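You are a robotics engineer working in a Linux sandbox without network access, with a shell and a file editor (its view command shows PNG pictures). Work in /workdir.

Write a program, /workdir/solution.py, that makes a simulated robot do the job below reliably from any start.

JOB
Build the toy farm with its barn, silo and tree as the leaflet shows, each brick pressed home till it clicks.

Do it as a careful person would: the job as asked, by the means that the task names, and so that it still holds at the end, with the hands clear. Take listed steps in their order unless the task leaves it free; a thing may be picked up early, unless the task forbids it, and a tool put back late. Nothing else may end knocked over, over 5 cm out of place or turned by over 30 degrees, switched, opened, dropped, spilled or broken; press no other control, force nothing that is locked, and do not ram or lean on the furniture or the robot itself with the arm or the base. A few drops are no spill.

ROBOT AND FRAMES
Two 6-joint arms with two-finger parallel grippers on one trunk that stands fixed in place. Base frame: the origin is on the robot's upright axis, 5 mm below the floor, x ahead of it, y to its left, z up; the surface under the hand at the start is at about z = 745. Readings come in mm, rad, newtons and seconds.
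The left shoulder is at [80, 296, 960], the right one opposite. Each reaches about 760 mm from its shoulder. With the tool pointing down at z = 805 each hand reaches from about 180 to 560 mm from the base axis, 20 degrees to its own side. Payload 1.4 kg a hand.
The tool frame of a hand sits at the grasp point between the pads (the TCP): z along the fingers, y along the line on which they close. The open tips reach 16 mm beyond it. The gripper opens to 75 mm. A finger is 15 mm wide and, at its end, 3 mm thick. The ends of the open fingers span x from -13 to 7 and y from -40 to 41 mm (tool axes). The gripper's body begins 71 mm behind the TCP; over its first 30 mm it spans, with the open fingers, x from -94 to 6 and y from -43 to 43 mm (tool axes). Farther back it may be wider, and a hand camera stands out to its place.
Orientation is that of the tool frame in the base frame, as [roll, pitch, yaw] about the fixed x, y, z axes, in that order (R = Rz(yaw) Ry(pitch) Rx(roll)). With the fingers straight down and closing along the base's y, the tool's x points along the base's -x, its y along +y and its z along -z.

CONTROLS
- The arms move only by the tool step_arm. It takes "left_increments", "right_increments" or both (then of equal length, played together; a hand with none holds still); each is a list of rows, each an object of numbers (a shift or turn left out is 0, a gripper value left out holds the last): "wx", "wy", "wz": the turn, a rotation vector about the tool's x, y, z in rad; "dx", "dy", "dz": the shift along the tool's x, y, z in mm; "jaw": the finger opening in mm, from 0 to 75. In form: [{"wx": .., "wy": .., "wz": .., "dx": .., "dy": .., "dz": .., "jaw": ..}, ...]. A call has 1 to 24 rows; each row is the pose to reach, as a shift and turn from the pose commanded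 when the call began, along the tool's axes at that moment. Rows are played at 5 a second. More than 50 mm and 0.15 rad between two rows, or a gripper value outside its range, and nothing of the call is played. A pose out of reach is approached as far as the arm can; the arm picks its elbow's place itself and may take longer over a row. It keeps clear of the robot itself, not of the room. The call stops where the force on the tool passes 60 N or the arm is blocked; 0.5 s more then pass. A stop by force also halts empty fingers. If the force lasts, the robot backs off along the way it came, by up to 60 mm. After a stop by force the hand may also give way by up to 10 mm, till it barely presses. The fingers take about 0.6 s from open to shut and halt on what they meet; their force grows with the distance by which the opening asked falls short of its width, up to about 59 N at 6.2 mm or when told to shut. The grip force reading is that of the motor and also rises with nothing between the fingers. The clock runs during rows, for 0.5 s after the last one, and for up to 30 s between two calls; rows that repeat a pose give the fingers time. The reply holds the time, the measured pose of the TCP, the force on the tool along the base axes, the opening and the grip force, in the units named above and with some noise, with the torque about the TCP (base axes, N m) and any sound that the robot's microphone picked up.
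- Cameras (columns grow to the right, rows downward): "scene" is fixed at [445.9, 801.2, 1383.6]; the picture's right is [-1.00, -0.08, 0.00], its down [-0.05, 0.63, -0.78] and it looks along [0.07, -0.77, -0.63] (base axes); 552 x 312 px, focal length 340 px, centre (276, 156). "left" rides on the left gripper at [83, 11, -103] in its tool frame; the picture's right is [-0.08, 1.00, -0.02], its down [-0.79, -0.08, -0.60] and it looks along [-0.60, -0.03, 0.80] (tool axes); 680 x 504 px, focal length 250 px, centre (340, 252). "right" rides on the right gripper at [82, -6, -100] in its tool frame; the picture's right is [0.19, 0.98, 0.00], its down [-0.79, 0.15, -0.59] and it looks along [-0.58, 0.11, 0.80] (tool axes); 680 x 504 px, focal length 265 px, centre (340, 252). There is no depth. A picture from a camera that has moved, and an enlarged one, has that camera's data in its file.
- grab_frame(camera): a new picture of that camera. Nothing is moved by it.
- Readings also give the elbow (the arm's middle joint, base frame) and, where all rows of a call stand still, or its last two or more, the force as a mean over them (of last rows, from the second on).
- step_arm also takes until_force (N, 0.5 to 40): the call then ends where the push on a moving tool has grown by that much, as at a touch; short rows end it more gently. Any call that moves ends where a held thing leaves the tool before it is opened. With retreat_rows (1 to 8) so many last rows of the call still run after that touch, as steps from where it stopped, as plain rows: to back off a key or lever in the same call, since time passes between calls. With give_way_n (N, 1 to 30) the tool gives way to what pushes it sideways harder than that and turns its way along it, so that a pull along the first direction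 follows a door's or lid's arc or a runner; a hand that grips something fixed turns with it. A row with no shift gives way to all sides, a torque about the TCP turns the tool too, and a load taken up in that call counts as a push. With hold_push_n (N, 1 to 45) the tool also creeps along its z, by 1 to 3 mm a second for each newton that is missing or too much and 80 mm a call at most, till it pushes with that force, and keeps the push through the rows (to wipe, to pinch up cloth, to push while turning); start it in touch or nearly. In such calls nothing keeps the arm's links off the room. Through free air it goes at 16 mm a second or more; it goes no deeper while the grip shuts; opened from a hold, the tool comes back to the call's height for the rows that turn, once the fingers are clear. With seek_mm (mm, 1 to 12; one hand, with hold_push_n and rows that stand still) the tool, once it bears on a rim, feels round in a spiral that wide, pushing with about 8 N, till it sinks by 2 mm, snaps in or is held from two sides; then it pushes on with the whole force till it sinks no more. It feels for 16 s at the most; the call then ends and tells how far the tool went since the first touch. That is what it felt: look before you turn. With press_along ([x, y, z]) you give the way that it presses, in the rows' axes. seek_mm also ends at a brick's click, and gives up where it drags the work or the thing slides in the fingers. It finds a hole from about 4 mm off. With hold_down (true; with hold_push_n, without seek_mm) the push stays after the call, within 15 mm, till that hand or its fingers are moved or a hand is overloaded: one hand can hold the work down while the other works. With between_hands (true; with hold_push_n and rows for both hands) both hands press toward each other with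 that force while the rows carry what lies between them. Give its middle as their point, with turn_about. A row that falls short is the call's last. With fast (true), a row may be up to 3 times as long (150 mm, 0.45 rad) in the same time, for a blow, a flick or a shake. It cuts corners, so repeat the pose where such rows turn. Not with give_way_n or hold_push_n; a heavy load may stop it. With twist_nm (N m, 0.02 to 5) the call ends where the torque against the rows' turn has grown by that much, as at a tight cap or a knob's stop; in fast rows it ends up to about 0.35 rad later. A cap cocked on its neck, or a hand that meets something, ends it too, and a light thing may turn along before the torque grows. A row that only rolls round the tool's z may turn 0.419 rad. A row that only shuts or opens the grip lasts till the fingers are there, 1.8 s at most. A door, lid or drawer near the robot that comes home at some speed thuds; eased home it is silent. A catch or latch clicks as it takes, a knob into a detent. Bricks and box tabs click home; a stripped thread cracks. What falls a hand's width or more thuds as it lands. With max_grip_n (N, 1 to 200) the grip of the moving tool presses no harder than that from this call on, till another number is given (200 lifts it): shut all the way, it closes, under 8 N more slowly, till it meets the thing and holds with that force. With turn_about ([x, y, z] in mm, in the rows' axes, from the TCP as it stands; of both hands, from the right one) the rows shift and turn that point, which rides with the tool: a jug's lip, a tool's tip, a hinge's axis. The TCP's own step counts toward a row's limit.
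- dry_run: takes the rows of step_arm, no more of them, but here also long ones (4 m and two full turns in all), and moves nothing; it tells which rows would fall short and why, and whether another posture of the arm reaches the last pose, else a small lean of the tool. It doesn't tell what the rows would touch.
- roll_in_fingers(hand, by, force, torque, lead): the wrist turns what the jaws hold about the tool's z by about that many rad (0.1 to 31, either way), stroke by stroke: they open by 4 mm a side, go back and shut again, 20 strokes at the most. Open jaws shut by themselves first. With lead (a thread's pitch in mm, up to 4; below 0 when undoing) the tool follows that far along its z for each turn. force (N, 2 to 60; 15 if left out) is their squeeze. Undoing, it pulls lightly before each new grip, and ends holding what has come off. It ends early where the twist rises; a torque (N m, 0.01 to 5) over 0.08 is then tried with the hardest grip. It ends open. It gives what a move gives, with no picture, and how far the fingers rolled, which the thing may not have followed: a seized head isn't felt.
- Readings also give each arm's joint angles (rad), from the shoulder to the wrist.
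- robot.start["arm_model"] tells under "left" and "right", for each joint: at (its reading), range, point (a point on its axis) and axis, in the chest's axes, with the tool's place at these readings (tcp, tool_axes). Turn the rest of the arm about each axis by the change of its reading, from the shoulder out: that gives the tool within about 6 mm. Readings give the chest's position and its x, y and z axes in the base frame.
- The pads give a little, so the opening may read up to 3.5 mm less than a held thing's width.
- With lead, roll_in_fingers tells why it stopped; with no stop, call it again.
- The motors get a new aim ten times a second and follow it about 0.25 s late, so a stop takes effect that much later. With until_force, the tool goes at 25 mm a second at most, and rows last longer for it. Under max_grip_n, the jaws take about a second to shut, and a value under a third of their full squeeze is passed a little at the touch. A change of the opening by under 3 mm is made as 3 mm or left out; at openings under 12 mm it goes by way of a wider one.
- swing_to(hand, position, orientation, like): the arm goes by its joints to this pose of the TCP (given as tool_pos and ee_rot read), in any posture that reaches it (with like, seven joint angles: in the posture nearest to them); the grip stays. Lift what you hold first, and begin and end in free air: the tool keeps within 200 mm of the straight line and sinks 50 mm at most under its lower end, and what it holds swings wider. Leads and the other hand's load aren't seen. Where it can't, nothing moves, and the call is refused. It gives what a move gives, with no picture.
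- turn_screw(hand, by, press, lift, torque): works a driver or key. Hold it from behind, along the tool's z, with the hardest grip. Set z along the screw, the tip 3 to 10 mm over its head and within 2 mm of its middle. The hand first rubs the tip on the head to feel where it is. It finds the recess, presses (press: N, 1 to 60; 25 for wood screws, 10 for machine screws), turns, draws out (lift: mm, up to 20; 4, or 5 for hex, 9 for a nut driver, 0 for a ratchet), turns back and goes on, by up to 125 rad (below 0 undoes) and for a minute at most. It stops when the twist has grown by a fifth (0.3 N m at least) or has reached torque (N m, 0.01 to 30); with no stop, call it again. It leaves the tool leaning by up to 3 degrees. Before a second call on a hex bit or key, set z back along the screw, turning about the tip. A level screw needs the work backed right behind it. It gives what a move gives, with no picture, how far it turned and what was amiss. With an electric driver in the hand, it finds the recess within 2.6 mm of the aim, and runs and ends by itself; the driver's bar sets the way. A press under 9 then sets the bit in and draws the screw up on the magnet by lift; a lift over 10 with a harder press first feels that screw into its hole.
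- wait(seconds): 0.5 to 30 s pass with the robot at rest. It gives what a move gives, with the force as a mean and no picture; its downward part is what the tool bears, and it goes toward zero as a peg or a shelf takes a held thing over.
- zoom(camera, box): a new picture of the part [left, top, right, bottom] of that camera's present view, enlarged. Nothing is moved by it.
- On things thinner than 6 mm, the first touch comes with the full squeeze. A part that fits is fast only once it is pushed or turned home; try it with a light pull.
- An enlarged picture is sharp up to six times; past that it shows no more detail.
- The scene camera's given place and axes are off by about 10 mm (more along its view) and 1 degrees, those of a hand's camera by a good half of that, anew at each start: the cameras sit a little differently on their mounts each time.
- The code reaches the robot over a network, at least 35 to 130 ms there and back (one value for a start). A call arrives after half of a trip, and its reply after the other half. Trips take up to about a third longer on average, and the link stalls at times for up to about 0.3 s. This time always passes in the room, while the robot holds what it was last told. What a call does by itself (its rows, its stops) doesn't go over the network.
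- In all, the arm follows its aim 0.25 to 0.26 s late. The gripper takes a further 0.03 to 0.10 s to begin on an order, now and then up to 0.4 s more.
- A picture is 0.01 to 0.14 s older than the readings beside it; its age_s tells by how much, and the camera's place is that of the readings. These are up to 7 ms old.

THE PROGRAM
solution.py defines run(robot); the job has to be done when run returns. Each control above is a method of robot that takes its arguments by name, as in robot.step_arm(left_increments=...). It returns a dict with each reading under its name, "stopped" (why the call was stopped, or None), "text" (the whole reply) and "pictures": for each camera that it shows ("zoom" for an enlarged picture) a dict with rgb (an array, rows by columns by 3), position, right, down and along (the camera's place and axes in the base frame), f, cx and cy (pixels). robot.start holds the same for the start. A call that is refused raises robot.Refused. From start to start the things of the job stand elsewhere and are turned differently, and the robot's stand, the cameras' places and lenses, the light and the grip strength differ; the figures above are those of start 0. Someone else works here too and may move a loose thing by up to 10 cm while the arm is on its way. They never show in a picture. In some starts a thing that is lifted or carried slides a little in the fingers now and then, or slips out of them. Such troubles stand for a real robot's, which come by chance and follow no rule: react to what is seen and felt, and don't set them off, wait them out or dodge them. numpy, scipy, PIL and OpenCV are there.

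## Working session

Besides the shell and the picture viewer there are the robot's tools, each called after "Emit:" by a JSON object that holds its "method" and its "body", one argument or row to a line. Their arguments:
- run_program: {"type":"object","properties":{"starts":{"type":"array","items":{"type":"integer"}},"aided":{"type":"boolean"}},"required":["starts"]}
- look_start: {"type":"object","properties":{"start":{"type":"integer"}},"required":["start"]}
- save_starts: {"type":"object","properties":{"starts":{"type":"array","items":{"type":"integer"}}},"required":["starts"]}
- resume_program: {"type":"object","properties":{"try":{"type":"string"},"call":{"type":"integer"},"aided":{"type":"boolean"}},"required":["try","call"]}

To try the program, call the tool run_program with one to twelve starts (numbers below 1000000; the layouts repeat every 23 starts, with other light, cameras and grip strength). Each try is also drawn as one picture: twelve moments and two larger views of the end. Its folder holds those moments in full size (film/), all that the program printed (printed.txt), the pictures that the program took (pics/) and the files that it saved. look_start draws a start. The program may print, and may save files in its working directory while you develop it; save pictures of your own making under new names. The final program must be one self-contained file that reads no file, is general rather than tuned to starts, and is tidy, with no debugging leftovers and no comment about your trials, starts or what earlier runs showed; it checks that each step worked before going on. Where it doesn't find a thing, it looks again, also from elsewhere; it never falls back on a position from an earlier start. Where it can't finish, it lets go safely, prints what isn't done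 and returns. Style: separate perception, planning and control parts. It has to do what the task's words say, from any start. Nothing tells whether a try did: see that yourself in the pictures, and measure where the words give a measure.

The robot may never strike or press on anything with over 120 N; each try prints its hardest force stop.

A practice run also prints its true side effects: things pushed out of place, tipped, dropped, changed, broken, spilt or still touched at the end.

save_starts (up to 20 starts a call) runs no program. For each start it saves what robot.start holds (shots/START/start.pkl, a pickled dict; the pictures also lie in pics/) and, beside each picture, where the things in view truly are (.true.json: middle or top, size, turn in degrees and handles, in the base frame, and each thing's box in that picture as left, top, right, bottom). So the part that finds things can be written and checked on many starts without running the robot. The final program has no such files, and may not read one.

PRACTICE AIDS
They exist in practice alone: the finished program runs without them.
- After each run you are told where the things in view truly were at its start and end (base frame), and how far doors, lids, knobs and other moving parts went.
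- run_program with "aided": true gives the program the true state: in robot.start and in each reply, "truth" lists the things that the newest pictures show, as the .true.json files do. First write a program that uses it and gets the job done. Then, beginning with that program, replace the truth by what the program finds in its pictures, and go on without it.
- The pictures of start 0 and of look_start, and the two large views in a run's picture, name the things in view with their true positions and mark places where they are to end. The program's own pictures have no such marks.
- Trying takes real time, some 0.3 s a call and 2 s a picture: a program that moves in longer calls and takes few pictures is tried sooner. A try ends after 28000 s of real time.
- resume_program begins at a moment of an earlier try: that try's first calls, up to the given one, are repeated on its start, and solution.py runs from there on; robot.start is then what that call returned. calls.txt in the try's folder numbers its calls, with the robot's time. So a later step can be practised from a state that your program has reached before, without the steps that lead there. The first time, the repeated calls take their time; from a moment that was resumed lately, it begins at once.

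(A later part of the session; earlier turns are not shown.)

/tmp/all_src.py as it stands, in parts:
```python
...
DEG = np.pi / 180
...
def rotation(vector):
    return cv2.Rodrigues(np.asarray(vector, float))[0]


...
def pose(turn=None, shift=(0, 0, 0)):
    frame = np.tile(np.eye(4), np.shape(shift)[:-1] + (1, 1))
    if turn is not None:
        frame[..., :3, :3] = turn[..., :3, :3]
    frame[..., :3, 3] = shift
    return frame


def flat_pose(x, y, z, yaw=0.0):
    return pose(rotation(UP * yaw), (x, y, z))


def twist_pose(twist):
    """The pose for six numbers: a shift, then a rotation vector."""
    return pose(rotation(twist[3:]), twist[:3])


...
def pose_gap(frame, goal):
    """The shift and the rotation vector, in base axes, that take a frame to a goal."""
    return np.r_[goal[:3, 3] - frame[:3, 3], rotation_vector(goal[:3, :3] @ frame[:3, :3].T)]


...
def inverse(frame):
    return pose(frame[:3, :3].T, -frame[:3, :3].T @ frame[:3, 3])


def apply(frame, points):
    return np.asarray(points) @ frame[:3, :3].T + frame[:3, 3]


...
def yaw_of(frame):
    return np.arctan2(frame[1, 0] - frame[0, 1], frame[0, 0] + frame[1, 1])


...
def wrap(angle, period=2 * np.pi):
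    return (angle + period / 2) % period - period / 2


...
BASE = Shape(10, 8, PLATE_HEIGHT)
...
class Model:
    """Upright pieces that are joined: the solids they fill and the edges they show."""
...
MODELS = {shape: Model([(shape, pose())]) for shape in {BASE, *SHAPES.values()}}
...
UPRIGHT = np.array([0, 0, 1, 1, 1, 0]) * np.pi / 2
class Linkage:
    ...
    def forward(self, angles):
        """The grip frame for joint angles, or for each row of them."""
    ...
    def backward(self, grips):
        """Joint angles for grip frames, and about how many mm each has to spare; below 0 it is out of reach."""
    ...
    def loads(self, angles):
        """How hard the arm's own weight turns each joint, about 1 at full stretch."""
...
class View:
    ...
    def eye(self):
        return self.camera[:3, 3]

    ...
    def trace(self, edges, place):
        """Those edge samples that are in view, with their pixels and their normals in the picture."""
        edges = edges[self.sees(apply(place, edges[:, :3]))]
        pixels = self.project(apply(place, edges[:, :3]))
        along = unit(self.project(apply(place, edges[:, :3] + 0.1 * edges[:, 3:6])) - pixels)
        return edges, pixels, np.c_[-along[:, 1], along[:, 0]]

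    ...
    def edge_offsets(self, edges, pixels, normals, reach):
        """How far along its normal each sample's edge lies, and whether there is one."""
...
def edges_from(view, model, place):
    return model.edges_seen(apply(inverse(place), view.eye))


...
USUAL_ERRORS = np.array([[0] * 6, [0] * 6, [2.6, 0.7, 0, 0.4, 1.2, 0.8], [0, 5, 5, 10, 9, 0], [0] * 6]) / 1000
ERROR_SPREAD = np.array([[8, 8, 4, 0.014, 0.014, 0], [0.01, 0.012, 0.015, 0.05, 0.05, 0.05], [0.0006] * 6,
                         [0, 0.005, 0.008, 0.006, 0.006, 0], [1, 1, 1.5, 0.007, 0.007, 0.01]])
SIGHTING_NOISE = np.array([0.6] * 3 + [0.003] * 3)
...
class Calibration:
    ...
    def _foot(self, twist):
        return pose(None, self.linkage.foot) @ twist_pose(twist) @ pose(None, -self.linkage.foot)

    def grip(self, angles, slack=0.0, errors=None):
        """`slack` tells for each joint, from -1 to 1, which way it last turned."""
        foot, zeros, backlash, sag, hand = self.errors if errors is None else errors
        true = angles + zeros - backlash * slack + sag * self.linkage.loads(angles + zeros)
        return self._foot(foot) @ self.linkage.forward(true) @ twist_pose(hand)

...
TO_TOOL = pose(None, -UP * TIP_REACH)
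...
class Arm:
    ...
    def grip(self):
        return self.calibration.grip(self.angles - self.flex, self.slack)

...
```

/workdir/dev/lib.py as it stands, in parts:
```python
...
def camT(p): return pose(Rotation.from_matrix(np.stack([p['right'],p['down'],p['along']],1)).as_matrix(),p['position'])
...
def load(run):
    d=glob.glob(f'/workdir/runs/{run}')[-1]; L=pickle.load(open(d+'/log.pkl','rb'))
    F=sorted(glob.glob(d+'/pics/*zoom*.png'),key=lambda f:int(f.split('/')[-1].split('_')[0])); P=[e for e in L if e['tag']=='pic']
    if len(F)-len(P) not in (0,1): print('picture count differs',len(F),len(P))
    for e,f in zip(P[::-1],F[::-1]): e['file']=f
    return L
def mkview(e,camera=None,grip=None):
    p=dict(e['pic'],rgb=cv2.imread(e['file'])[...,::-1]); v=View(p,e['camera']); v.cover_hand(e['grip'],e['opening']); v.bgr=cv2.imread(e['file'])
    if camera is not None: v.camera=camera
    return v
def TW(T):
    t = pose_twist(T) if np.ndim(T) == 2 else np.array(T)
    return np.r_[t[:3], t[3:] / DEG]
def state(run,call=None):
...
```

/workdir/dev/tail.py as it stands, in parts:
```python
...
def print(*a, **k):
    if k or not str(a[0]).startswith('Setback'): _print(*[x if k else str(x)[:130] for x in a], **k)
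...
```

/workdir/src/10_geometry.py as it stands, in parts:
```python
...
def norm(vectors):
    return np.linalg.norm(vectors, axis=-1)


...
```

```bash
cd /workdir/dev && cat > b5.py <<'E'
from lib import *
run=sys.argv[1]; last=int(sys.argv[2]); side=sys.argv[3]
L=load(run); b=state(run); arm=[a for a in b.arms if a.side==side][0]; C=arm.calibration
nominal=arm.mount
S=[]
for e in L:
    if e['tag']=='pic': p=e
    if e['tag']=='mount' and e['side']==side: mount=e['mount']
    if e['tag']=='base' and e['call']<=last and p['side']==side:
        S.append((e['call'],p['q'],p['slack'],inverse(p['camera'])@e['place']))
        print(e['call'],TW(pose_gap(C.linkage.forward(p['q'])@nominal,camT(p['pic']))),TW(S[-1][3]),p['pic']['f'],p['pic']['cx'],p['pic']['cy'])
def res(x,mode,show=False):
    out=[]; E=USUAL_ERRORS+x[4:34].reshape(5,6)*ERROR_SPREAD; y=x[34:]
    for c,q,sl,seen in S:
        seen=seen.copy(); m=mount
        if mode=='scale': q=q+(q-1)*y*0.03
        if mode=='depth': seen[:3,3]*=1+y[:3]*0.05
        if mode=='mount': m=mount@twist_pose(y*[10,10,10,.03,.03,.03])
        if mode=='quad': q=q+(q-1)**2*y*0.03
        g=pose_gap(flat_pose(*x[:4]),C.grip(q,sl,E)@m@seen); out.append(g/SIGHTING_NOISE)
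        if show: print(c,TW(g))
    return np.r_[np.concatenate(out),x[4:]]
for mode in ('none','scale','depth','mount','quad'):
    r=least_squares(res,np.r_[540,100,745,-1.25,np.zeros(36)],x_scale=np.r_[1,1,1,.01,np.ones(36)],args=(mode,))
    print(mode,r.x[:4],round(2*r.cost),r.x[34:]); print('    ',r.x[4:34])
E
python b5.py 019_start63 160 left
```

```text
23 [ 0.09 -0.45 -0.33 -0.01 -0.04 -0.04] [  24.5  -138.27  270.06  -63.95 -126.32  -69.4 ] 474.3 340.0 463.1
25 [ 0.02 -0.15  0.04 -0.04  0.02 -0.01] [  12.52  -70.86  218.95 -104.8   -76.75  -41.11] 512.4 339.9 500.3
27 [-0.11  0.34  0.18  0.02 -0.04  0.  ] [  24.14 -104.44  277.85  -56.49 -120.72  -82.  ] 644.9 287.8 566.2
29 [ 0.18  0.13  0.07  0.06 -0.01 -0.01] [ 14.77 -87.39 207.17   5.12 158.41  83.63] 613.6 301.2 519.5
31 [ 0.31 -0.11 -0.   -0.04 -0.02 -0.02] [  11.31  -71.48  195.54  -60.16 -134.52  -64.76] 487.6 290.8 476.1
47 [ 0.04  0.04  0.2   0.02 -0.06 -0.04] [  26.73 -139.15  273.55  -63.7  -126.15  -69.62] 474.3 340.0 463.1
49 [-0.19  0.05  0.28 -0.09 -0.03  0.07] [  11.28  -69.67  219.61 -104.65  -76.75  -41.46] 511.6 339.4 499.6
51 [-0.23  0.17 -0.22  0.06 -0.13  0.06] [  27.55 -101.87  276.89  -56.86 -120.56  -81.31] 644.0 282.2 563.3
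53 [-0.12 -0.17  0.22  0.07 -0.03  0.06] [ 13.16 -82.94 207.76   5.34 158.36  83.36] 611.5 311.6 509.9
55 [-0.18 -0.19 -0.19 -0.01  0.02  0.02] [   7.43  -66.76  194.01  -59.84 -135.02  -64.37] 478.8 294.3 467.6
71 [ 0.15 -0.22 -0.1  -0.02 -0.03 -0.  ] [  25.92 -139.34  271.45  -63.75 -126.25  -69.81] 474.3 340.0 463.1
73 [ 0.11 -0.16  0.12 -0.08 -0.03  0.04] [  10.84  -67.15  219.32 -104.56  -77.29  -41.1 ] 510.3 339.9 495.3
75 [ 0.06  0.07  0.02  0.03 -0.03 -0.  ] [  27.05 -100.17  278.68  -56.69 -121.11  -81.34] 652.6 284.1 558.4
77 [ 0.15  0.09 -0.17  0.07 -0.01  0.01] [ 13.96 -80.63 206.12   5.7  158.44  83.38] 606.7 306.1 501.2
79 [ 0.08  0.16 -0.04 -0.04  0.02  0.03] [   7.77  -71.5   194.91  -59.56 -134.86  -64.95] 487.7 294.5 476.2
123 [ 0.08  0.21 -0.41  0.08 -0.01 -0.02] [   7.87  -32.87  161.76  -12.78 -151.94  -90.4 ] 623.6 318.3 432.5
127 [ 0.24 -0.23 -0.21  0.02 -0.03 -0.02] [  16.91 -115.25  291.41  -59.78 -133.98  -66.11] 474.3 340.0 463.1
129 [-0.15  0.2   0.26  0.03  0.01  0.01] [   5.19  -27.51  165.62  -12.91 -152.41  -89.56] 631.7 321.2 414.7
133 [-0.05  0.06 -0.19  0.02 -0.    0.02] [  18.59 -113.28  291.28  -59.85 -133.92  -65.39] 474.3 340.0 463.1
135 [ 0.14 -0.01  0.29  0.04 -0.02  0.02] [   4.7   -29.88  163.95  -12.53 -152.55  -89.74] 623.9 324.7 426.9
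139 [ 0.02 -0.05  0.08 -0.03 -0.01 -0.05] [  19.95 -114.19  293.36  -60.18 -133.5   -65.53] 474.3 340.0 463.1
141 [-0.25 -0.03  0.05  0.06 -0.01  0.03] [   5.51  -30.38  165.31  -12.51 -152.47  -89.78] 631.1 319.0 428.2
145 [-0.1  -0.1  -0.01  0.03 -0.06  0.01] [  19.16 -115.79  291.35  -59.81 -133.63  -65.84] 474.3 340.0 463.1
147 [-0.2  -0.12  0.07  0.05 -0.03 -0.05] [   5.37  -31.83  164.12  -12.66 -152.11  -89.89] 623.9 321.9 436.1
151 [ 0.18  0.03  0.01 -0.02 -0.04  0.05] [  20.43 -114.44  293.04  -60.28 -133.43  -65.46] 474.3 340.0 463.1
153 [ 0.06 -0.13  0.08  0.01 -0.07  0.  ] [   6.13  -28.28  167.93  -12.84 -152.34  -89.81] 640.0 315.0 415.2
157 [-0.08  0.04  0.31 -0.05 -0.03  0.02] [  18.41 -115.27  295.38  -59.84 -133.67  -66.16] 474.3 340.0 463.1
159 [ 0.02 -0.24 -0.28  0.08 -0.04 -0.02] [   2.04  -28.88  162.13  -12.97 -152.85  -89.68] 623.2 338.6 424.3
none [550.03 105.95 737.81  -1.29] 618 [0. 0. 0. 0. 0. 0.]
     [-0.    0.   -0.   -0.89 -3.39 -0.    0.   -3.01  4.21 -3.11 -0.14 -1.62 -5.08 -0.33  3.04 -2.96  0.29 -1.4  -0.    5.84  1.48  3.28 -1.24  0.    1.58 -0.74 -2.41  2.28  0.93  0.65]
scale [555.52 130.06 747.25  -1.25] 449 [ 2.4   1.37 -0.52 -0.42  0.6   0.08]
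     [ 0.   -0.   -0.   -0.56 -1.87  0.   -0.   -1.65  4.86 -2.87 -0.21 -1.69 -4.18  0.42  1.39 -3.    1.32 -1.48  0.   -2.2   3.    4.36 -0.16 -0.    0.   -0.26 -1.97  2.8   0.97  0.45]
depth [552.57 106.41 730.61  -1.29] 518 [-3.54  0.46 -0.47  0.    0.    0.  ]
     [-0.    0.   -0.   -1.43 -1.82  0.   -0.   -1.56  3.45 -3.18  0.14 -1.75 -3.9   0.44  2.35 -2.09 -0.02 -0.24  0.    4.4   1.48  1.25 -0.73  0.   -2.49  0.73 -0.68  1.91  0.46  0.03]
mount [550.51 105.57 748.76  -1.3 ] 593 [ 0.36  0.85 -0.89  0.19 -0.88  0.19]
     [ 0.   -0.    0.   -0.9  -3.48  0.   -0.   -2.65  3.6  -2.89 -0.14 -1.38 -4.85 -0.2   3.16 -2.69  0.47 -1.22 -0.    5.76  0.97  2.45 -2.27 -0.   -0.02  0.04 -0.18  0.15  0.15  0.26]
quad [554.74 115.5  740.38  -1.28] 587 [-1.59 -0.17  0.07 -0.12  0.79 -0.  ]
     [-0.   -0.    0.   -1.49 -3.45 -0.    0.   -2.98  4.25 -3.08 -0.16 -1.67 -4.47 -0.82  2.52 -2.89  1.27 -1.44 -0.    5.62  1.51  2.73 -0.12 -0.    0.72 -0.39 -2.14  2.27  1.77  0.5 ]
```

```bash
cd /workdir/dev && cat > b6.py <<'E'
from lib import *
run=sys.argv[1]; last=int(sys.argv[2]); side=sys.argv[3]
L=load(run); b=state(run); arm=[a for a in b.arms if a.side==side][0]; C=arm.calibration
S=[]
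for e in L:
    if e['tag']=='pic': p=e
    if e['tag']=='base' and e['call']<=last and p['side']==side:
        S.append((e['call'],p['q'],p['slack'],inverse(p['grip'])@e['place']))
n=len(S)
def res(x,j,show=False):
    out=[]; E=USUAL_ERRORS+x[4:34].reshape(5,6)*ERROR_SPREAD; y=x[34:]
    for (c,q,sl,seen),d in zip(S,y):
        g=pose_gap(flat_pose(*x[:4]),C.grip(q+np.eye(6)[j]*d*0.01,sl,E)@seen); out.append(g/SIGHTING_NOISE)
        if show: print(c,TW(g),round(d*10,1),sl,C.linkage.loads(q+E[1]))
    return np.r_[np.concatenate(out),x[4:]]
R=[]
for j in range(6):
    r=least_squares(res,np.r_[540,100,745,-1.25,np.zeros(30+n)],x_scale=np.r_[1,1,1,.01,np.ones(30+n)],args=(j,))
    print(j,r.x[:4],round(2*r.cost)); R.append((r.cost,j,r.x))
c,j,x=min(R); res(x,j,True); print(x[4:34].reshape(5,6))
E
python b6.py 019_start63 140 left
```

```text
0 [551.48 107.83 738.81  -1.26] 351
1 [548.37 105.33 744.28  -1.3 ] 370
2 [550.3  104.65 738.35  -1.29] 461
3 [552.48 103.79 730.56  -1.29] 409
4 [549.7  105.79 739.52  -1.29] 430
5 [550.09 104.89 739.77  -1.29] 507
23 [ 0.59 -0.04 -1.13  0.25  0.28 -0.1 ] 5.4 [ 1.    1.   -1.    1.   -1.    0.53] [-0.    1.63  1.07  0.5  -0.01  0.  ]
25 [-0.37  0.04  0.66  0.02 -0.11  0.05] -6.8 [-1.  1. -1.  1. -1. -1.] [-0.    1.78  1.01  0.24  0.29  0.  ]
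27 [-0.23  0.3  -0.41 -0.1  -0.04 -0.12] 7.7 [ 1. -1.  1. -1.  1.  1.] [-0.    1.27  1.07  0.72 -0.02  0.  ]
29 [-1.38  0.32  1.84 -0.12 -0.22  0.15] -3.4 [ 1.  1. -1.  1.  1.  1.] [-0.    1.84  1.03  0.35 -0.27  0.  ]
31 [-1.49  0.21  2.03  0.01 -0.1   0.24] -6.7 [-1.  1.  1. -1. -1. -1.] [-0.    1.86  1.04  0.39 -0.02  0.  ]
47 [ 2.09 -0.61 -1.53  0.15  0.17 -0.11] 6.4 [ 1.  1. -1. -1. -1. -1.] [-0.    1.62  1.07  0.51 -0.01  0.  ]
49 [-0.74  0.24  0.13  0.1  -0.05 -0.01] -9.2 [-1.  1. -1.  1. -1. -1.] [-0.    1.78  1.01  0.24  0.29  0.  ]
51 [-0.08  0.24 -0.1  -0.12 -0.05 -0.11] 7.6 [ 1. -1.  1. -1.  1.  1.] [-0.    1.28  1.07  0.71 -0.01  0.  ]
53 [-0.92  0.33  1.55 -0.12 -0.2   0.03] 0.0 [ 1.  1. -1.  1.  1.  1.] [-0.    1.83  1.03  0.34 -0.27  0.  ]
55 [-2.09  0.5   1.32  0.06  0.02  0.18] -8.5 [-1.  1. -1. -1. -1. -1.] [-0.    1.86  1.04  0.38 -0.02  0.  ]
71 [ 1.87 -0.5  -0.9   0.21  0.14 -0.13] 6.3 [ 1.  1. -1. -1. -1. -1.] [-0.    1.62  1.07  0.51 -0.01  0.  ]
73 [-0.74  0.21  0.56  0.06 -0.08  0.01] -9.7 [-1.  1. -1.  1. -1. -1.] [-0.    1.79  1.    0.23  0.28  0.  ]
75 [-0.23  0.34 -0.24 -0.1  -0.06 -0.14] 8.0 [ 1. -1.  1. -1.  1.  1.] [-0.    1.27  1.07  0.71 -0.02  0.  ]
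77 [-1.08  0.24  1.67 -0.11 -0.21  0.13] -1.3 [ 1.  1. -1.  1.  1.  1.] [-0.    1.83  1.03  0.34 -0.27  0.  ]
79 [-2.2   0.52  1.4   0.07  0.01  0.2 ] -8.9 [-1.  1. -1. -1. -1. -1.] [-0.    1.86  1.04  0.39 -0.02  0.  ]
123 [-0.04 -0.01 -2.11  0.02  0.24  0.01] 3.9 [ 1.  1. -1. -1.  1.  1.] [-0.    1.78  1.02  0.49 -0.29  0.  ]
127 [ 1.58 -0.5  -0.42 -0.06  0.04 -0.08] 2.0 [-1. -1. -1.  1. -1. -1.] [-0.    1.64  1.04  0.41 -0.03  0.  ]
129 [ 1.31 -0.51 -1.62 -0.01  0.08 -0.  ] 2.1 [ 1.  1.  1. -1.  1.  1.] [-0.    1.76  1.01  0.48 -0.28  0.  ]
133 [ 1.54 -0.52 -0.25 -0.1   0.06 -0.06] 1.1 [-1. -1. -1.  1. -1. -1.] [-0.    1.64  1.04  0.4  -0.02  0.  ]
135 [ 1.06 -0.35 -1.65 -0.01  0.11 -0.05] 1.9 [ 1.  1.  1. -1.  1.  1.] [-0.    1.77  1.01  0.48 -0.28  0.  ]
139 [ 1.57 -0.45 -0.81 -0.01  0.11 -0.11] 2.1 [-1. -1. -1.  1. -1. -1.] [-0.    1.63  1.04  0.4  -0.02  0.  ]
[[ 0.    0.   -0.   -2.18 -3.42 -0.  ]
 [ 0.   -2.7   3.94 -3.02  0.17 -1.1 ]
 [-0.54 -0.34  1.89 -2.42 -1.03 -0.03]
 [-0.    6.17  1.49  3.07 -1.58  0.  ]
 [ 0.45  0.04 -1.47  0.38  1.21  0.2 ]]
```

```bash
cd /workdir/dev && cat > b7.py <<'E'
from lib import *
run=sys.argv[1]; last=int(sys.argv[2]); side=sys.argv[3]
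L=load(run); b=state(run); arm=[a for a in b.arms if a.side==side][0]; C=arm.calibration; K=C.linkage
S=[]
for e in L:
    if e['tag']=='pic': p=e
    if e['tag']=='base' and e['call']<=last and p['side']==side:
        S.append((e['call'],p['q'],p['slack'],inverse(p['grip'])@e['place']))
def fk(q,D):
    ch=(q-UPRIGHT)*K.senses
    off=[K.foot,[K.shoulder.real,0,K.shoulder.imag]]+[[l.real,0,l.imag] for l in K.links]+[[0,0,0]]
    T=np.eye(4)
    for j,ax in enumerate((2,1,1,1,0,2)):
        T=T@pose(None,off[j])@D[j]@pose(rotation(np.eye(3)[ax]*ch[j]))
    return T@K.hand
def res(x,js,show=False):
    out=[]; E=USUAL_ERRORS+x[4:34].reshape(5,6)*ERROR_SPREAD; y=x[34:].reshape(-1,6)
    D=[np.eye(4)]*6
    for j,v in zip(js,y): D[j]=twist_pose(v*[10,10,10,.05,.05,.05])
    F=C._foot(E[0]); H=twist_pose(E[4])
    for (c,q,sl,seen) in S:
        true=q+E[1]-E[2]*sl+E[3]*K.loads(q+E[1])
        g=pose_gap(flat_pose(*x[:4]),F@fk(true,D)@H@seen); out.append(g/SIGHTING_NOISE)
        if show: print(c,TW(g))
    return np.r_[np.concatenate(out),x[4:]]
for js in ([1],[2],[3],[4],[5],[1,2,3,4,5]):
    n=30+6*len(js)
    r=least_squares(res,np.r_[540,100,745,-1.25,np.zeros(n)],x_scale=np.r_[1,1,1,.01,np.ones(n)],args=(js,))
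    print(js,r.x[:4],round(2*r.cost),r.x[34:])
res(r.x,js,True); print(r.x[4:34].reshape(5,6))
E
python b7.py 019_start63 140 left
```

```text
[1] [551.13  83.16 739.69  -1.27] 457 [ 0.83 -2.67 -0.    0.5  -1.79  0.27]
[2] [554.17  89.65 741.18  -1.27] 306 [-1.32 -1.19  0.94 -0.22  0.05 -0.28]
[3] [534.71  86.19 740.48  -1.29] 406 [-0.28 -2.15 -1.78  0.01 -0.79 -0.25]
[4] [562.66  89.43 755.31  -1.29] 394 [ 2.16 -0.91  0.85 -0.1  -0.71  0.2 ]
[5] [566.79  98.06 756.56  -1.29] 400 [ 1.94  0.04  0.78 -0.16 -0.09 -0.81]
[1, 2, 3, 4, 5] [546.86  81.31 729.38  -1.26] 225 [ 0.1  -0.54 -0.   -0.04 -0.72  0.05 -0.86 -0.54  1.21 -0.25  0.41 -0.52 -0.19 -0.58 -0.83 -0.23 -0.54 -0.09  0.02 -0.57 -1.98  0.15 -0.54 -0.01 -0.03  0.41  0.36  0.15 -0.38 -0.53]
23 [ 1.45 -0.13 -0.95  0.06  0.11 -0.06]
25 [ 0.44  0.82  0.15 -0.    0.06  0.2 ]
27 [-1.34 -0.05  0.61  0.07 -0.07 -0.07]
29 [-2.   -0.65  1.22 -0.09 -0.25 -0.17]
31 [-0.73 -0.21  1.05 -0.09 -0.12  0.23]
47 [ 1.69  0.15 -1.56  0.05  0.16 -0.04]
49 [-0.28 -0.15 -0.32  0.09  0.11  0.01]
51 [-1.32 -0.08  0.85  0.04 -0.06 -0.06]
53 [-1.16  0.92  1.11 -0.09 -0.21 -0.1 ]
55 [-1.14 -0.74  0.76 -0.03 -0.07  0.09]
71 [ 1.52  0.24 -0.95  0.09  0.13 -0.06]
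73 [-0.28 -0.21  0.07  0.05  0.08  0.01]
75 [-1.65  0.24  0.65  0.07 -0.06 -0.07]
77 [-1.62  0.16  1.21 -0.09 -0.22 -0.07]
79 [-1.24 -1.05  0.8  -0.04 -0.09  0.06]
123 [ 1.69  0.86 -1.09  0.04  0.24  0.3 ]
127 [ 0.92  0.18 -0.46 -0.1  -0.05 -0.15]
129 [ 1.86 -0.29 -0.96  0.06  0.17  0.18]
133 [ 0.71 -0.12 -0.33 -0.14 -0.04 -0.17]
135 [ 1.77 -0.21 -0.96  0.06  0.18  0.12]
139 [ 0.71  0.31 -0.89 -0.05  0.02 -0.18]
[[-0.   -0.   -0.    1.17 -0.76 -0.  ]
 [ 0.   -0.38  0.25 -0.6   0.13 -0.53]
 [-2.29 -0.14  0.95  0.1  -0.85 -0.2 ]
 [ 0.    3.32 -0.55 -0.77 -0.35 -0.  ]
 [ 1.2   0.04 -0.05  0.35  0.23  0.09]]
```

```bash
cd /workdir && cat src/30_vision.py
```

```text
# ======================================================================================
# Perception: pictures, and fitting models to their edges
# ======================================================================================


def sample(image, pixels, smooth=cv2.INTER_LINEAR):
    """An image's values at an array of pixel positions; 0 outside of it."""
    flat = pixels.reshape(-1, 2)
    grid = np.resize(flat, (len(flat) // 512 + 1, 512, 2)).astype(np.float32)
    values = cv2.remap(image, grid, None, smooth).reshape(-1, *image.shape[2:])
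    return values[:len(flat)].reshape(pixels.shape[:-1] + image.shape[2:])


class View:
    """A picture with its camera's pose, its gradients, and the part that the hand leaves clear."""

    def __init__(self, picture, camera):
        self.camera, self.focal = camera, picture["f"]
        self.centre = np.array([picture["cx"], picture["cy"]]) - 0.5
        self.image = cv2.GaussianBlur(picture["rgb"].astype(np.float32), (0, 0), 0.8)
        self.across = cv2.Scharr(self.image, -1, 1, 0, scale=1 / 32)
        self.down = cv2.Scharr(self.image, -1, 0, 1, scale=1 / 32)
        self.clear = np.zeros(self.image.shape[:2], np.uint8)
        self.clear[3:-3, 3:-3] = 1

        def total(channels):
            return cv2.transform(channels, np.ones((1, 3)))

        xx, yy, xy = total(self.across ** 2), total(self.down ** 2), total(self.across * self.down)
        grain = np.sqrt(np.percentile((xx + yy)[::4, ::4], 30))
        floor = (0.3 + grain + 0.002 * cv2.blur(total(self.image), (9, 9))) ** 2
        # Two channels for the direction of an edge (at twice its angle), two for the way it gets brighter.
        strength = xx + yy + floor
        root = np.sqrt(2.4 * strength)
        self.field = cv2.merge([(xx - yy) / strength, 2 * xy / strength,
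                                total(self.across) / root, total(self.down) / root])

    @property
    def eye(self):
        return self.camera[:3, 3]

    def project(self, points):
        local = apply(inverse(self.camera), points)
        return local[..., :2] / np.maximum(local[..., 2:], 1.0) * self.focal + self.centre

    def on_level(self, pixels, level):
        rays = np.c_[(pixels - self.centre) / self.focal, np.ones(len(pixels))] @ self.camera[:3, :3].T
        return self.eye + rays * ((level - self.eye[2]) / np.minimum(rays[:, 2:], -0.2))

    def pixels_per_mm(self, point):
        return self.focal / max(apply(inverse(self.camera), point)[2], 30.0)

    def sees(self, points):
        return sample(self.clear, self.project(points), cv2.INTER_NEAREST) > 0

    def cover(self, corners, margin=1.5):
        """Leaves out what lies behind a convex body."""
        outline = cv2.convexHull(self.project(corners).clip(-8000, 8000).round().astype(np.int32))
        cv2.fillConvexPoly(self.clear, outline, 0)
        cv2.polylines(self.clear, [outline], True, 0, max(3, round(2 * margin * self.focal / 140)))

    def cover_hand(self, grip, opening):
        for side in (-1, 1):
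            sections = apply(grip, finger_sections(opening, side))
            for lower, upper in zip(sections, sections[1:]):
                self.cover(np.vstack([lower, upper]))
        self.cover(apply(grip, list(itertools.product((-94, 8), (-60, 60), (-62, -130)))))

    def colour_at(self, points):
        return np.median(sample(self.image, self.project(points)), 0)

    def trace(self, edges, place):
        """Those edge samples that are in view, with their pixels and their normals in the picture."""
        edges = edges[self.sees(apply(place, edges[:, :3]))]
        pixels = self.project(apply(place, edges[:, :3]))
        along = unit(self.project(apply(place, edges[:, :3] + 0.1 * edges[:, 3:6])) - pixels)
        return edges, pixels, np.c_[-along[:, 1], along[:, 0]]

    def agreement(self, edges, pixels, normals, field=None):
        """For each sample, from -1 to 1, how well the picture shows such an edge at the pixels."""
        x, y, sign = normals[:, 0], normals[:, 1], edges[:, 6]
        plain = sign == 0
        wanted = np.c_[(x * x - y * y) * plain, 2 * x * y * plain, x * sign, y * sign].astype(np.float32)
        return np.einsum("...ij,ij->...i", sample(self.field if field is None else field, pixels), wanted)

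    def edge_offsets(self, edges, pixels, normals, reach):
        """How far along its normal each sample's edge lies, and whether there is one."""
        steps = np.linspace(-reach, reach, int(np.clip(2 * reach, 4, 14)) * 2 + 1)
        line = pixels[:, None] + normals[:, None] * steps[:, None]
        aside = np.c_[normals[:, 1], -normals[:, 0]][:, None]
        slope = sum(sample(gradient, line + k * aside, cv2.INTER_CUBIC) * normals[:, axis, None, None]
                    for axis, gradient in enumerate((self.across, self.down)) for k in (-1, 1))
        sign = edges[:, 6:]
        response = np.where(sign == 0, norm(slope), (slope.sum(2) * sign).clip(0) * 0.7) / 2
        before, middle, after = response[:, :-2], response[:, 1:-1], response[:, 2:]
        peaks = (middle > before) & (middle >= after)
        merit = peaks * np.sqrt(middle) * np.exp(-(steps[1:-1] / reach) ** 2)
        best = np.arange(len(edges)), merit.argmax(1)
        fine = (before - after)[best] / np.minimum(2 * (before + after - 2 * middle)[best], -1e-6)
        weight = peaks[best] * middle[best] ** 2 / (middle[best] ** 2 + 2.0)
        return steps[1:-1][best[1]] + fine.clip(-1, 1) * (steps[1] - steps[0]), weight


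@dataclass
class Fit:
    """A model's pose in a view, how well its outline and studs agree, and the share of it in view."""
    place: np.ndarray
    outline: float = 0.0
    studs: float = 0.0
    share: float = 0.0

    @property
    def score(self):
        return (self.outline + self.studs) / 2


def edges_from(view, model, place):
    return model.edges_seen(apply(inverse(place), view.eye))


def rate(view, edges, place):
    seen, pixels, normals = view.trace(edges, place)
    if len(seen) < 12:
        return Fit(place)
    agreement, plain = view.agreement(seen, pixels, normals), seen[:, 6] == 0
    outline, studs = (agreement[part].mean() if part.sum() > 5 else agreement.mean() for part in (plain, ~plain))
    return Fit(place, outline, studs, len(seen) / len(edges))


def slide_to_edges(view, edges, place, reach):
    """Shifts a model across the picture, by up to `reach` mm, to where it agrees best."""
    edges, pixels, normals = view.trace(edges[::len(edges) // 500 * 2 + 1], place)
    if len(edges) < 12:
        return place, 0.0
    scale = view.pixels_per_mm(apply(place, edges[:, :3].mean(0)))
    stride = max(1.0, 0.4 * scale)
    count = int(reach * scale / stride) + 1
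    shifts = np.mgrid[-count:count + 1, -count:count + 1].reshape(2, -1).T * stride
    field = view.field if stride < 1.5 else cv2.GaussianBlur(view.field, (0, 0), stride / 2)
    merit = view.agreement(edges, pixels + shifts[:, None], normals, field).mean(1)
    return shifted(place, view.camera[:3, :2] @ shifts[merit.argmax()] / scale), merit.max()


def fit_edges(view, edges, place, spread, reaches=(1.5, 1.0, 0.7, 0.5), expected=None):
    """Moves a model onto the picture's edges. `spread` is how far its pose may be from the expected one."""
    expected = place if expected is None else expected
    for reach in reaches:
        seen, pixels, normals = view.trace(edges, place)
        if len(seen) < 12:
            return Fit(place)
        points = seen[:, :3]
        scale = view.pixels_per_mm(apply(place, points.mean(0)))
        window = max(reach * scale, 1.0 + 1.5 * reach)
        offsets, weight = view.edge_offsets(seen, pixels, normals, window)
        nudges = np.diag([0.01] * 3 + [1e-4] * 3)
        slopes = np.stack([((view.project(apply(place @ twist_pose(nudge), points)) - pixels) * normals).sum(1)
                           / nudge.sum() for nudge in nudges], 1)
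        noise = 0.4 + 0.08 * scale
        firmness = np.diag(1 / np.asarray(spread, float) ** 2)
        pull = -firmness @ pose_twist(inverse(expected) @ place)
        change = np.zeros(6)
        for tolerance in (window, window / 2, window / 3, window / 4):
            trust = weight / (1 + ((offsets - slopes @ change) / tolerance) ** 2) ** 2 / noise ** 2
            change = np.linalg.solve(slopes.T * trust @ slopes + firmness, slopes.T * trust @ offsets + pull)
        place = place @ twist_pose(change)
    return rate(view, edges, place)


def finger_edges(opening):
    """The outline of the finger ends as the hand's camera sees it."""
    lines = []
    for side in (-1, 1):
        tip, low, high = finger_sections(opening, side)[:3]
        lines += [(tip[1], low[1]), (low[1], high[1]), (tip[0], tip[1]), (tip[0], tip[3]),
                  (tip[3], low[3]), (low[3], high[3])]
    shares = np.linspace(0.1, 0.9, 9)[:, None]
    return np.vstack([np.c_[a + shares * (b - a), np.tile(unit(b - a), (9, 1)), np.zeros(9)] for a, b in lines])


def find_fingers(view, opening):
    """The grip frame in a view whose camera pose is given in the tool's frame."""
    edges, nominal = finger_edges(opening), pose(None, UP * TIP_REACH)
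    sight = unit(nominal[:3, 3] - view.eye)
    tries = [slide_to_edges(view, edges, shifted(nominal, sight * depth), 16) for depth in range(-18, 19, 3)]
    start = max(tries, key=lambda result: result[1])[0]
    return fit_edges(view, edges, start, [20] * 3 + [0.4 * DEG] * 3, expected=nominal)
```

```bash
cd /workdir/dev && cat > b8.py <<'E'
from lib import *
run=sys.argv[1]; last=int(sys.argv[2])
L=load(run)
for e in L:
    if e['tag']=='pic': p=e
    if e['tag']=='base' and e['call']<=last:
        v=mkview(p); place=e['place']; ed=edges_from(v,MODELS[BASE] if BASE in MODELS else Model([(BASE,pose())]),place)
        seen,px,n=v.trace(ed,place); off,w=v.edge_offsets(seen,px,n,2.0); k=(seen[:,6]!=0)&(w>.3)
        pts=seen[k,:3]; tgt=px[k]+n[k]*off[k,None]; n=n[k]
        def res(x):
            loc=apply(inverse(v.camera)@place@twist_pose(x[:6]),pts); u=loc[:,:2]/loc[:,2:]
            u=u*(1+x[7]*(u**2).sum(1,keepdims=True))
            return (((u*v.focal*(1+x[6])+v.centre)-tgt)*n).sum(1)
        r=least_squares(res,np.zeros(8),x_scale=[1,1,1,.01,.01,.01,.01,.01],loss='soft_l1',f_scale=.3)
        print(e['call'],p['side'],len(pts),np.std(res(np.zeros(8))).round(3),np.std(r.fun).round(3),TW(r.x[:6]),r.x[6:]*100)
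E
python b8.py 019_start63 35; cd ..; python - <<'E'
import pickle
L=pickle.load(open('runs/019_start63/log.pkl','rb'))
for e in L:
    if e['tag']=='pic' and e['call']<36:
        print(e['call'],e['side'],[t for t in e['truth'] or [] if 'base' in t['name']])
E
```

```text
12 right 1985 0.524 0.511 [-0.15  0.31 -0.19 -0.05  0.12  0.02] [0.11 0.19]
14 right 2222 0.306 0.302 [-0.02 -0.03  0.02  0.03 -0.01  0.  ] [ 0.04 -0.29]
16 right 2237 0.293 0.287 [ 0.05 -0.12  0.04  0.02  0.03  0.  ] [-0.06 -0.15]
18 right 2238 0.279 0.277 [-0.03  0.    0.01 -0.    0.02  0.01] [ 0.03 -0.05]
20 right 2232 0.287 0.283 [ 0.05 -0.11  0.03  0.01  0.01 -0.  ] [-0.07 -0.09]
23 left 2220 0.289 0.282 [ 0.22  0.17 -0.1   0.04 -0.1  -0.01] [ 0.17 -0.07]
25 left 2207 0.305 0.302 [ 0.06 -0.02 -0.05 -0.01 -0.02 -0.01] [0.01 0.04]
27 left 2227 0.333 0.326 [ 0.13  0.13 -0.04  0.02 -0.07 -0.01] [ 0.12 -0.15]
29 left 2227 0.286 0.281 [-0.01  0.05 -0.05  0.02  0.01  0.  ] [ 0.04 -0.02]
31 left 2207 0.255 0.25 [ 0.33  0.31 -0.38  0.02 -0.04 -0.01] [0.28 0.16]
34 right 2229 0.258 0.255 [-0.06  0.1  -0.07  0.03  0.04  0.01] [ 0.05 -0.05]
6 left [{'name': 'beige base plate', 'centre': [542.0, 104.0, 748.0], 'size': [160.0, 128.0, 11.0], 'yaw': -72.0, 'tilt': 0, 'foot_top_z': [742.0, 753.0]}]
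10 right [{'name': 'beige base plate', 'centre': [542.0, 104.0, 748.0], 'size': [160.0, 128.0, 11.0], 'yaw': -72.0, 'tilt': 0, 'foot_top_z': [742.0, 753.0]}]
12 right [{'name': 'beige base plate', 'centre': [542.0, 104.0, 748.0], 'size': [160.0, 128.0, 11.0], 'yaw': -72.0, 'tilt': 0, 'foot_top_z': [742.0, 753.0]}]
14 right [{'name': 'beige base plate', 'centre': [542.0, 104.0, 748.0], 'size': [160.0, 128.0, 11.0], 'yaw': -72.0, 'tilt': 0, 'foot_top_z': [742.0, 753.0]}]
16 right [{'name': 'beige base plate', 'centre': [542.0, 104.0, 748.0], 'size': [160.0, 128.0, 11.0], 'yaw': -72.0, 'tilt': 0, 'foot_top_z': [742.0, 753.0]}]
18 right [{'name': 'beige base plate', 'centre': [542.0, 104.0, 748.0], 'size': [160.0, 128.0, 11.0], 'yaw': -72.0, 'tilt': 0, 'foot_top_z': [742.0, 753.0]}]
20 right [{'name': 'beige base plate', 'centre': [542.0, 104.0, 748.0], 'size': [160.0, 128.0, 11.0], 'yaw': -72.0, 'tilt': 0, 'foot_top_z': [742.0, 753.0]}]
23 left [{'name': 'beige base plate', 'centre': [542.0, 104.0, 748.0], 'size': [160.0, 128.0, 11.0], 'yaw': -72.0, 'tilt': 0, 'foot_top_z': [742.0, 753.0]}]
25 left [{'name': 'beige base plate', 'centre': [542.0, 104.0, 748.0], 'size': [160.0, 128.0, 11.0], 'yaw': -72.0, 'tilt': 0, 'foot_top_z': [742.0, 753.0]}]
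27 left [{'name': 'beige base plate', 'centre': [542.0, 104.0, 748.0], 'size': [160.0, 128.0, 11.0], 'yaw': -72.0, 'tilt': 0, 'foot_top_z': [742.0, 753.0]}]
29 left [{'name': 'beige base plate', 'centre': [542.0, 104.0, 748.0], 'size': [160.0, 128.0, 11.0], 'yaw': -72.0, 'tilt': 0, 'foot_top_z': [742.0, 753.0]}]
31 left [{'name': 'beige base plate', 'centre': [542.0, 104.0, 748.0], 'size': [160.0, 128.0, 11.0], 'yaw': -72.0, 'tilt': 0, 'foot_top_z': [742.0, 753.0]}]
34 right [{'name': 'beige base plate', 'centre': [542.0, 104.0, 748.0], 'size': [160.0, 128.0, 11.0], 'yaw': -72.0, 'tilt': 0, 'foot_top_z': [742.0, 753.0]}]
```

```bash
cd /workdir/dev && cat > b9.py <<'E'
from lib import *
run=sys.argv[1]; last=int(sys.argv[2]); first=int(sys.argv[3]) if len(sys.argv)>3 else 0
L=load(run); b=state(run); K={a.side:a.linkage for a in b.arms}
np.set_printoptions(precision=1,formatter={'float':lambda x:f'{x:6.1f}'})
for e in L:
    if e['tag']=='pic':
        p=e
        for t in e.get('truth') or []:
            if 'base' in t['name']: tb=t
    if e['tag']=='base' and first<=e['call']<=last:
        yaw=tb['yaw']*DEG; yaw=yaw_of(e['place'])+wrap(yaw-yaw_of(e['place']),np.pi)
        true=flat_pose(*tb['centre'][:2],tb['foot_top_z'][0],yaw)@inverse(e['place'])@p['grip']; k=K[p['side']]
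        print(e['call'],p['side'][0],TW(pose_gap(k.forward(p['q'])@TO_TOOL,true@TO_TOOL)),(k.backward(true)[0]-p['q'])*1000,p['q']*100)
E
python b9.py 019_start63 35; python b9.py 019_start63 130 120;  python b9.py 019_start51 35;  python b9.py 019_start47 35
```

```text
12 r [   1.4    1.6    1.4   -1.4   -2.4   -1.8] [  16.0  -14.0   20.2  -23.7   52.3   38.1] [  65.1   83.9   81.3  130.9  157.3    0.5]
14 r [  -0.2    3.5    1.8   -0.1   -2.9   -1.7] [  19.0  -14.1   32.2  -29.5   55.4   36.4] [  92.0  105.1   64.1  112.7  203.2   92.9]
16 r [  -2.3    3.6    0.4   -0.9   -1.7   -2.3] [  22.5  -12.5   24.0  -24.7   57.6   38.4] [  68.2   81.0  107.3   74.9  152.4   -2.6]
18 r [  -1.1    2.2   -2.2   -2.3   -0.7   -1.7] [  19.0  -12.0   23.0  -22.9   54.9   37.3] [  44.9  103.1   66.6  110.2  100.9  -96.0]
20 r [  -0.7    1.8    0.8   -0.8   -1.6   -2.4] [  16.4  -14.9   27.6  -26.8   54.1   36.0] [  67.8   92.2   95.3   76.3  151.1   -3.7]
23 l [   2.0   -6.0    3.3   -1.3   -4.8   -3.0] [  14.2  -89.3  148.6 -144.7    1.5  -41.2] [  41.3   76.7   93.2  118.0  157.0    1.2]
25 l [   9.9   -4.9   -2.4   -1.4   -5.4   -2.8] [   5.5  -79.2  158.7 -164.2    1.0  -45.8] [  30.7  103.7   74.2  130.7  127.2 -102.8]
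27 l [  -3.5   -5.9    9.9   -0.7   -5.2   -2.9] [  23.1  -80.3   97.0 -104.5    8.8  -36.2] [  40.1   39.6  173.0   57.2  158.1    7.0]
29 l [   7.0   -6.2   -2.5   -1.4   -3.3   -2.9] [   5.9  -69.9  147.9 -152.3   -5.1  -45.4] [  43.7  109.3   60.9  130.1  183.4   87.6]
31 l [   8.7   -5.2   -3.3   -1.3   -4.2   -3.0] [   6.0  -71.8  153.1 -158.6   -2.3  -46.9] [  39.7  111.3   64.4  121.3  158.7    7.9]
34 r [  -1.5    3.6    0.2   -1.1   -1.8   -2.2] [  20.2  -20.4   41.0  -33.5   56.2   37.6] [  68.8  105.4   58.6  105.5  151.3   -3.1]
123 l [  -2.3   -6.8    4.6   -1.1   -3.8   -3.0] [  16.1  -81.4  148.8 -147.6   -0.6  -39.6] [  42.4  100.8  109.6   78.8  185.4   74.4]
127 l [   2.9   -7.4    0.9   -1.2   -4.5   -3.2] [  16.9  -82.5  142.1 -140.8    2.0  -39.8] [  39.3   80.0   87.1  128.6  158.8    8.2]
129 l [  -2.5   -5.7    5.0   -1.2   -3.9   -2.9] [  14.3  -83.2  149.8 -147.4   -1.4  -39.1] [  42.5   99.6  112.8   77.7  184.8   74.4]
12 r [   0.2    1.5   -0.8   -1.2   -1.4    1.5] [  13.5   -5.6   13.7  -14.7   27.5  -18.0] [  65.2   88.7   73.5  132.9  156.9    1.0]
14 r [  -3.0    3.3   -1.2   -1.3   -0.9    1.9] [  18.3   -5.5   15.0  -12.8   26.0  -18.3] [  59.9  102.9   76.3  123.4  176.5  104.2]
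16 r [  -0.5    0.6    0.6   -1.6   -1.7    0.9] [  17.5   -6.6    9.0  -10.3   35.3  -17.8] [  60.1   32.8  179.6   49.4  155.5    3.7]
18 r [   1.0    2.4   -1.1   -0.8   -1.4    1.7] [  11.8   -5.7   16.1  -18.6   24.0  -20.5] [  63.7  108.9   69.5  128.3  140.0  -95.5]
20 r [  -1.4    2.6   -1.0   -1.2   -1.4    1.8] [  16.3   -8.3   19.6  -18.8   26.2  -22.4] [  59.7   97.2   90.8  101.1  155.0    4.4]
23 l [  -5.9   -9.4    1.9   -3.7   -2.2    0.9] [  13.8  -89.9  153.6 -134.2  -17.2   35.5] [  66.3   77.2   89.1  121.3  156.7    0.5]
25 l [   0.3   -8.9   -1.2   -2.7   -2.5    0.8] [   8.6  -77.1  153.6 -147.8  -16.5   26.6] [  51.4   98.6   75.9  129.3  119.6 -115.9]
27 l [  -6.8   -7.3    6.2   -3.5   -2.3    0.5] [  15.1  -64.0   86.5  -91.6  -10.6   33.5] [  64.0   43.0  164.8   60.8  159.2   -3.0]
29 l [  -4.3  -11.8   -3.0   -4.3   -2.0    1.1] [  12.9  -88.4  176.9 -151.3  -25.7   38.3] [  75.6  101.7   71.0  131.2  199.0  110.1]
31 l [  -6.0   -9.4    2.0   -3.6   -2.4    0.8] [  14.1  -86.8  158.3 -142.3  -14.8   33.6] [  64.9   92.3   94.3   99.4  160.0   -0.9]
34 r [   0.2    0.4   -0.2   -1.2   -1.5    1.5] [  11.4   -8.9   16.9  -16.9   26.7  -21.4] [  60.4   88.7  100.7  100.2  154.6    4.7]
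12 r [  -1.2   -2.1   -0.5    0.1    0.2    0.2] [  -3.2  -11.5   21.8   -8.5   -4.7   -5.5] [  67.1   78.0   89.5  127.4  157.3    2.4]
14 r [  -0.8   -0.9   -0.6    0.6    0.1    0.3] [  -4.5   -9.9   22.4  -14.6  -10.9   -8.7] [  35.8  104.7   77.6  126.7  164.6   98.8]
16 r [  -2.3   -2.8    0.6    0.2    0.0    0.4] [  -6.7  -13.3   13.4   -1.0   -9.3  -10.8] [  45.3   16.4  202.5   42.4  159.9    3.5]
18 r [  -1.1   -1.0    0.6    0.1    0.0    0.4] [  -1.3   -8.0   11.6   -3.0   -2.0   -7.9] [  44.4   81.9  115.5  107.5  142.9 -100.0]
20 r [  -1.0   -1.9   -1.0    0.4    0.3    0.3] [  -4.7  -10.0   23.8  -11.4   -8.6   -8.5] [  44.0  112.2   68.4  125.3  157.6    2.6]
23 l [   0.4    2.0   -1.3    1.4   -0.0   -2.9] [   1.2   27.6  -48.7   38.3   -0.4  -52.8] [  78.4   90.1   65.1  123.4  157.6    2.8]
25 l [   1.1    1.3   -2.2    0.7   -1.3   -2.6] [   1.7    2.3    1.8    4.8    6.6  -53.5] [  61.6   95.0   83.5  100.9  116.2  -80.3]
27 l [   1.0    4.1   -3.0    2.0   -0.4   -2.7] [  -2.2   10.7  -12.1   20.2   -0.0  -57.8] [  78.8   67.1  130.6   62.5  158.5    8.4]
29 l [  -0.0    3.8   -4.2    2.6    1.2   -2.3] [  -4.2   27.6  -41.3   37.5   -8.6  -51.4] [ 101.7   90.6   88.8   99.2  210.3  101.2]
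31 l [   0.4    3.8   -3.9    1.9   -0.1   -2.9] [  -0.7   21.9  -31.6   31.0    0.4  -57.7] [  79.5  104.5   74.2   90.9  159.3    9.8]
34 r [  -0.8   -1.7    0.5    0.4    0.1    0.4] [  -4.9  -10.1   15.9   -8.1   -9.0  -10.2] [  44.0   84.4  110.3  102.5  157.6    2.8]
```

```bash
cd /workdir/dev && cat > k1.py <<'E'
from lib import *
import re
D={}
for d in sorted(glob.glob('/workdir/runs/0*')):
    run=d.split('/')[-1]
    if not os.path.exists(d+'/log.pkl') or not os.path.exists(d+'/trace.txt'): continue
    try: L=pickle.load(open(d+'/log.pkl','rb'))
    except Exception: continue
    calls={int(m) for m in re.findall(r'^\[(\d+) \d+s\]\s+sighting',open(d+'/trace.txt').read(),re.M)}
    if not calls: continue
    p=None
    for e in L:
        if not isinstance(e,dict): break
        if e['tag']=='pic': p=e
        if p is None or not p.get('truth') or 'slack' not in p or 'grip' not in p: continue
        if e['tag']=='base' and e['call'] in calls and e['studs']>.7 and e['share']>.3:
            tb=[t for t in p['truth'] if 'base' in t['name']]
            if not tb: continue
            tb=tb[0]; yaw=tb['yaw']*DEG; yaw=yaw_of(e['place'])+wrap(yaw-yaw_of(e['place']),np.pi)
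            if norm(e['place'][:2,3]-tb['centre'][:2])>45: continue
            D.setdefault((run,p['side']),[]).append(dict(call=e['call'],q=p['q'],slack=p['slack'],seen=inverse(p['grip'])@e['place'],true=flat_pose(*tb['centre'][:2],tb['foot_top_z'][0],yaw),kind='base'))
        if e['tag']=='fit' and e.get('stage')=='low':
            T=[t for t in p['truth'] if norm(e['place'][:2,3]-t['centre'][:2])<16 and 'base' not in t['name'] and 'foot_top_z' in t]
            if len(T)==1 and 'slope' not in e['kind']:
                t=T[0]
                D.setdefault((run,p['side']),[]).append(dict(call=e['call'],q=p['q'],slack=p['slack'],seen=inverse(p['grip'])@e['place'],true=flat_pose(*t['centre'][:2],t['foot_top_z'][0],yaw_of(e['place'])),kind='piece'))
for k,v in D.items(): print(k,sum(s['kind']=='base' for s in v),sum(s['kind']=='piece' for s in v),end='; ')
pickle.dump(D,open('/tmp/kin.pkl','wb'))
E
python k1.py; sed -n 1,102p ../src/10_geometry.py
```

```text
('018_start47', 'right') 13 28; ('018_start47', 'left') 15 6; ('018_start49', 'right') 8 0; ('018_start49', 'left') 7 3; ('018_start66', 'right') 7 2; ('018_start66', 'left') 23 13; ('018_start67', 'right') 18 6; ('018_start67', 'left') 12 6; ('019_start47', 'right') 24 16; ('019_start47', 'left') 8 8; ('019_start49', 'right') 15 6; ('019_start49', 'left') 18 20; ('019_start51', 'right') 20 49; ('019_start51', 'left') 5 10; ('019_start63', 'right') 18 0; ('019_start63', 'left') 44 0; """Builds the brick farm (barn, silo and tree) on its base plate.

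Parts of this file: geometry, the pieces and the leaflet's design, perception, control,
planning, and the job that ties them together. Lengths are in mm and angles in rad.
"""
import itertools
from dataclasses import dataclass

import cv2
import numpy as np
from scipy.optimize import least_squares
from scipy.spatial import ConvexHull
from scipy.spatial.transform import Rotation

# ======================================================================================
# Geometry
# ======================================================================================

DEG = np.pi / 180
UP = np.array([0.0, 0.0, 1.0])


def rotation(vector):
    return cv2.Rodrigues(np.asarray(vector, float))[0]


def rotation_vector(matrix):
    return Rotation.from_matrix(matrix[:3, :3]).as_rotvec()


def pose(turn=None, shift=(0, 0, 0)):
    frame = np.tile(np.eye(4), np.shape(shift)[:-1] + (1, 1))
    if turn is not None:
        frame[..., :3, :3] = turn[..., :3, :3]
    frame[..., :3, 3] = shift
    return frame


def flat_pose(x, y, z, yaw=0.0):
    return pose(rotation(UP * yaw), (x, y, z))


def twist_pose(twist):
    """The pose for six numbers: a shift, then a rotation vector."""
    return pose(rotation(twist[3:]), twist[:3])


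def pose_twist(frame):
    return np.r_[frame[:3, 3], rotation_vector(frame)]


def pose_gap(frame, goal):
    """The shift and the rotation vector, in base axes, that take a frame to a goal."""
    return np.r_[goal[:3, 3] - frame[:3, 3], rotation_vector(goal[:3, :3] @ frame[:3, :3].T)]


def about_same(frame, other):
    gap = pose_gap(frame, other)
    return norm(gap[:2]) < 14 and abs(gap[5]) < 7 * DEG


def inverse(frame):
    return pose(frame[:3, :3].T, -frame[:3, :3].T @ frame[:3, 3])


def apply(frame, points):
    return np.asarray(points) @ frame[:3, :3].T + frame[:3, 3]


def shifted(frame, shift):
    return pose(frame, frame[..., :3, 3] + shift)


def raised(frame, height):
    return shifted(frame, UP * height)


def yaw_of(frame):
    return np.arctan2(frame[1, 0] - frame[0, 1], frame[0, 0] + frame[1, 1])


def lean_of(frame):
    return np.arccos(np.clip(frame[2, 2], -1, 1))


def wrap(angle, period=2 * np.pi):
    return (angle + period / 2) % period - period / 2


def norm(vectors):
    return np.linalg.norm(vectors, axis=-1)


def unit(vectors):
    return vectors / (norm(vectors)[..., None] + 1e-12)


def direction(angle):
    """Level unit vectors at the given angles from the x axis."""
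    return np.stack([np.cos(angle), np.sin(angle), np.zeros_like(angle)], -1)
```

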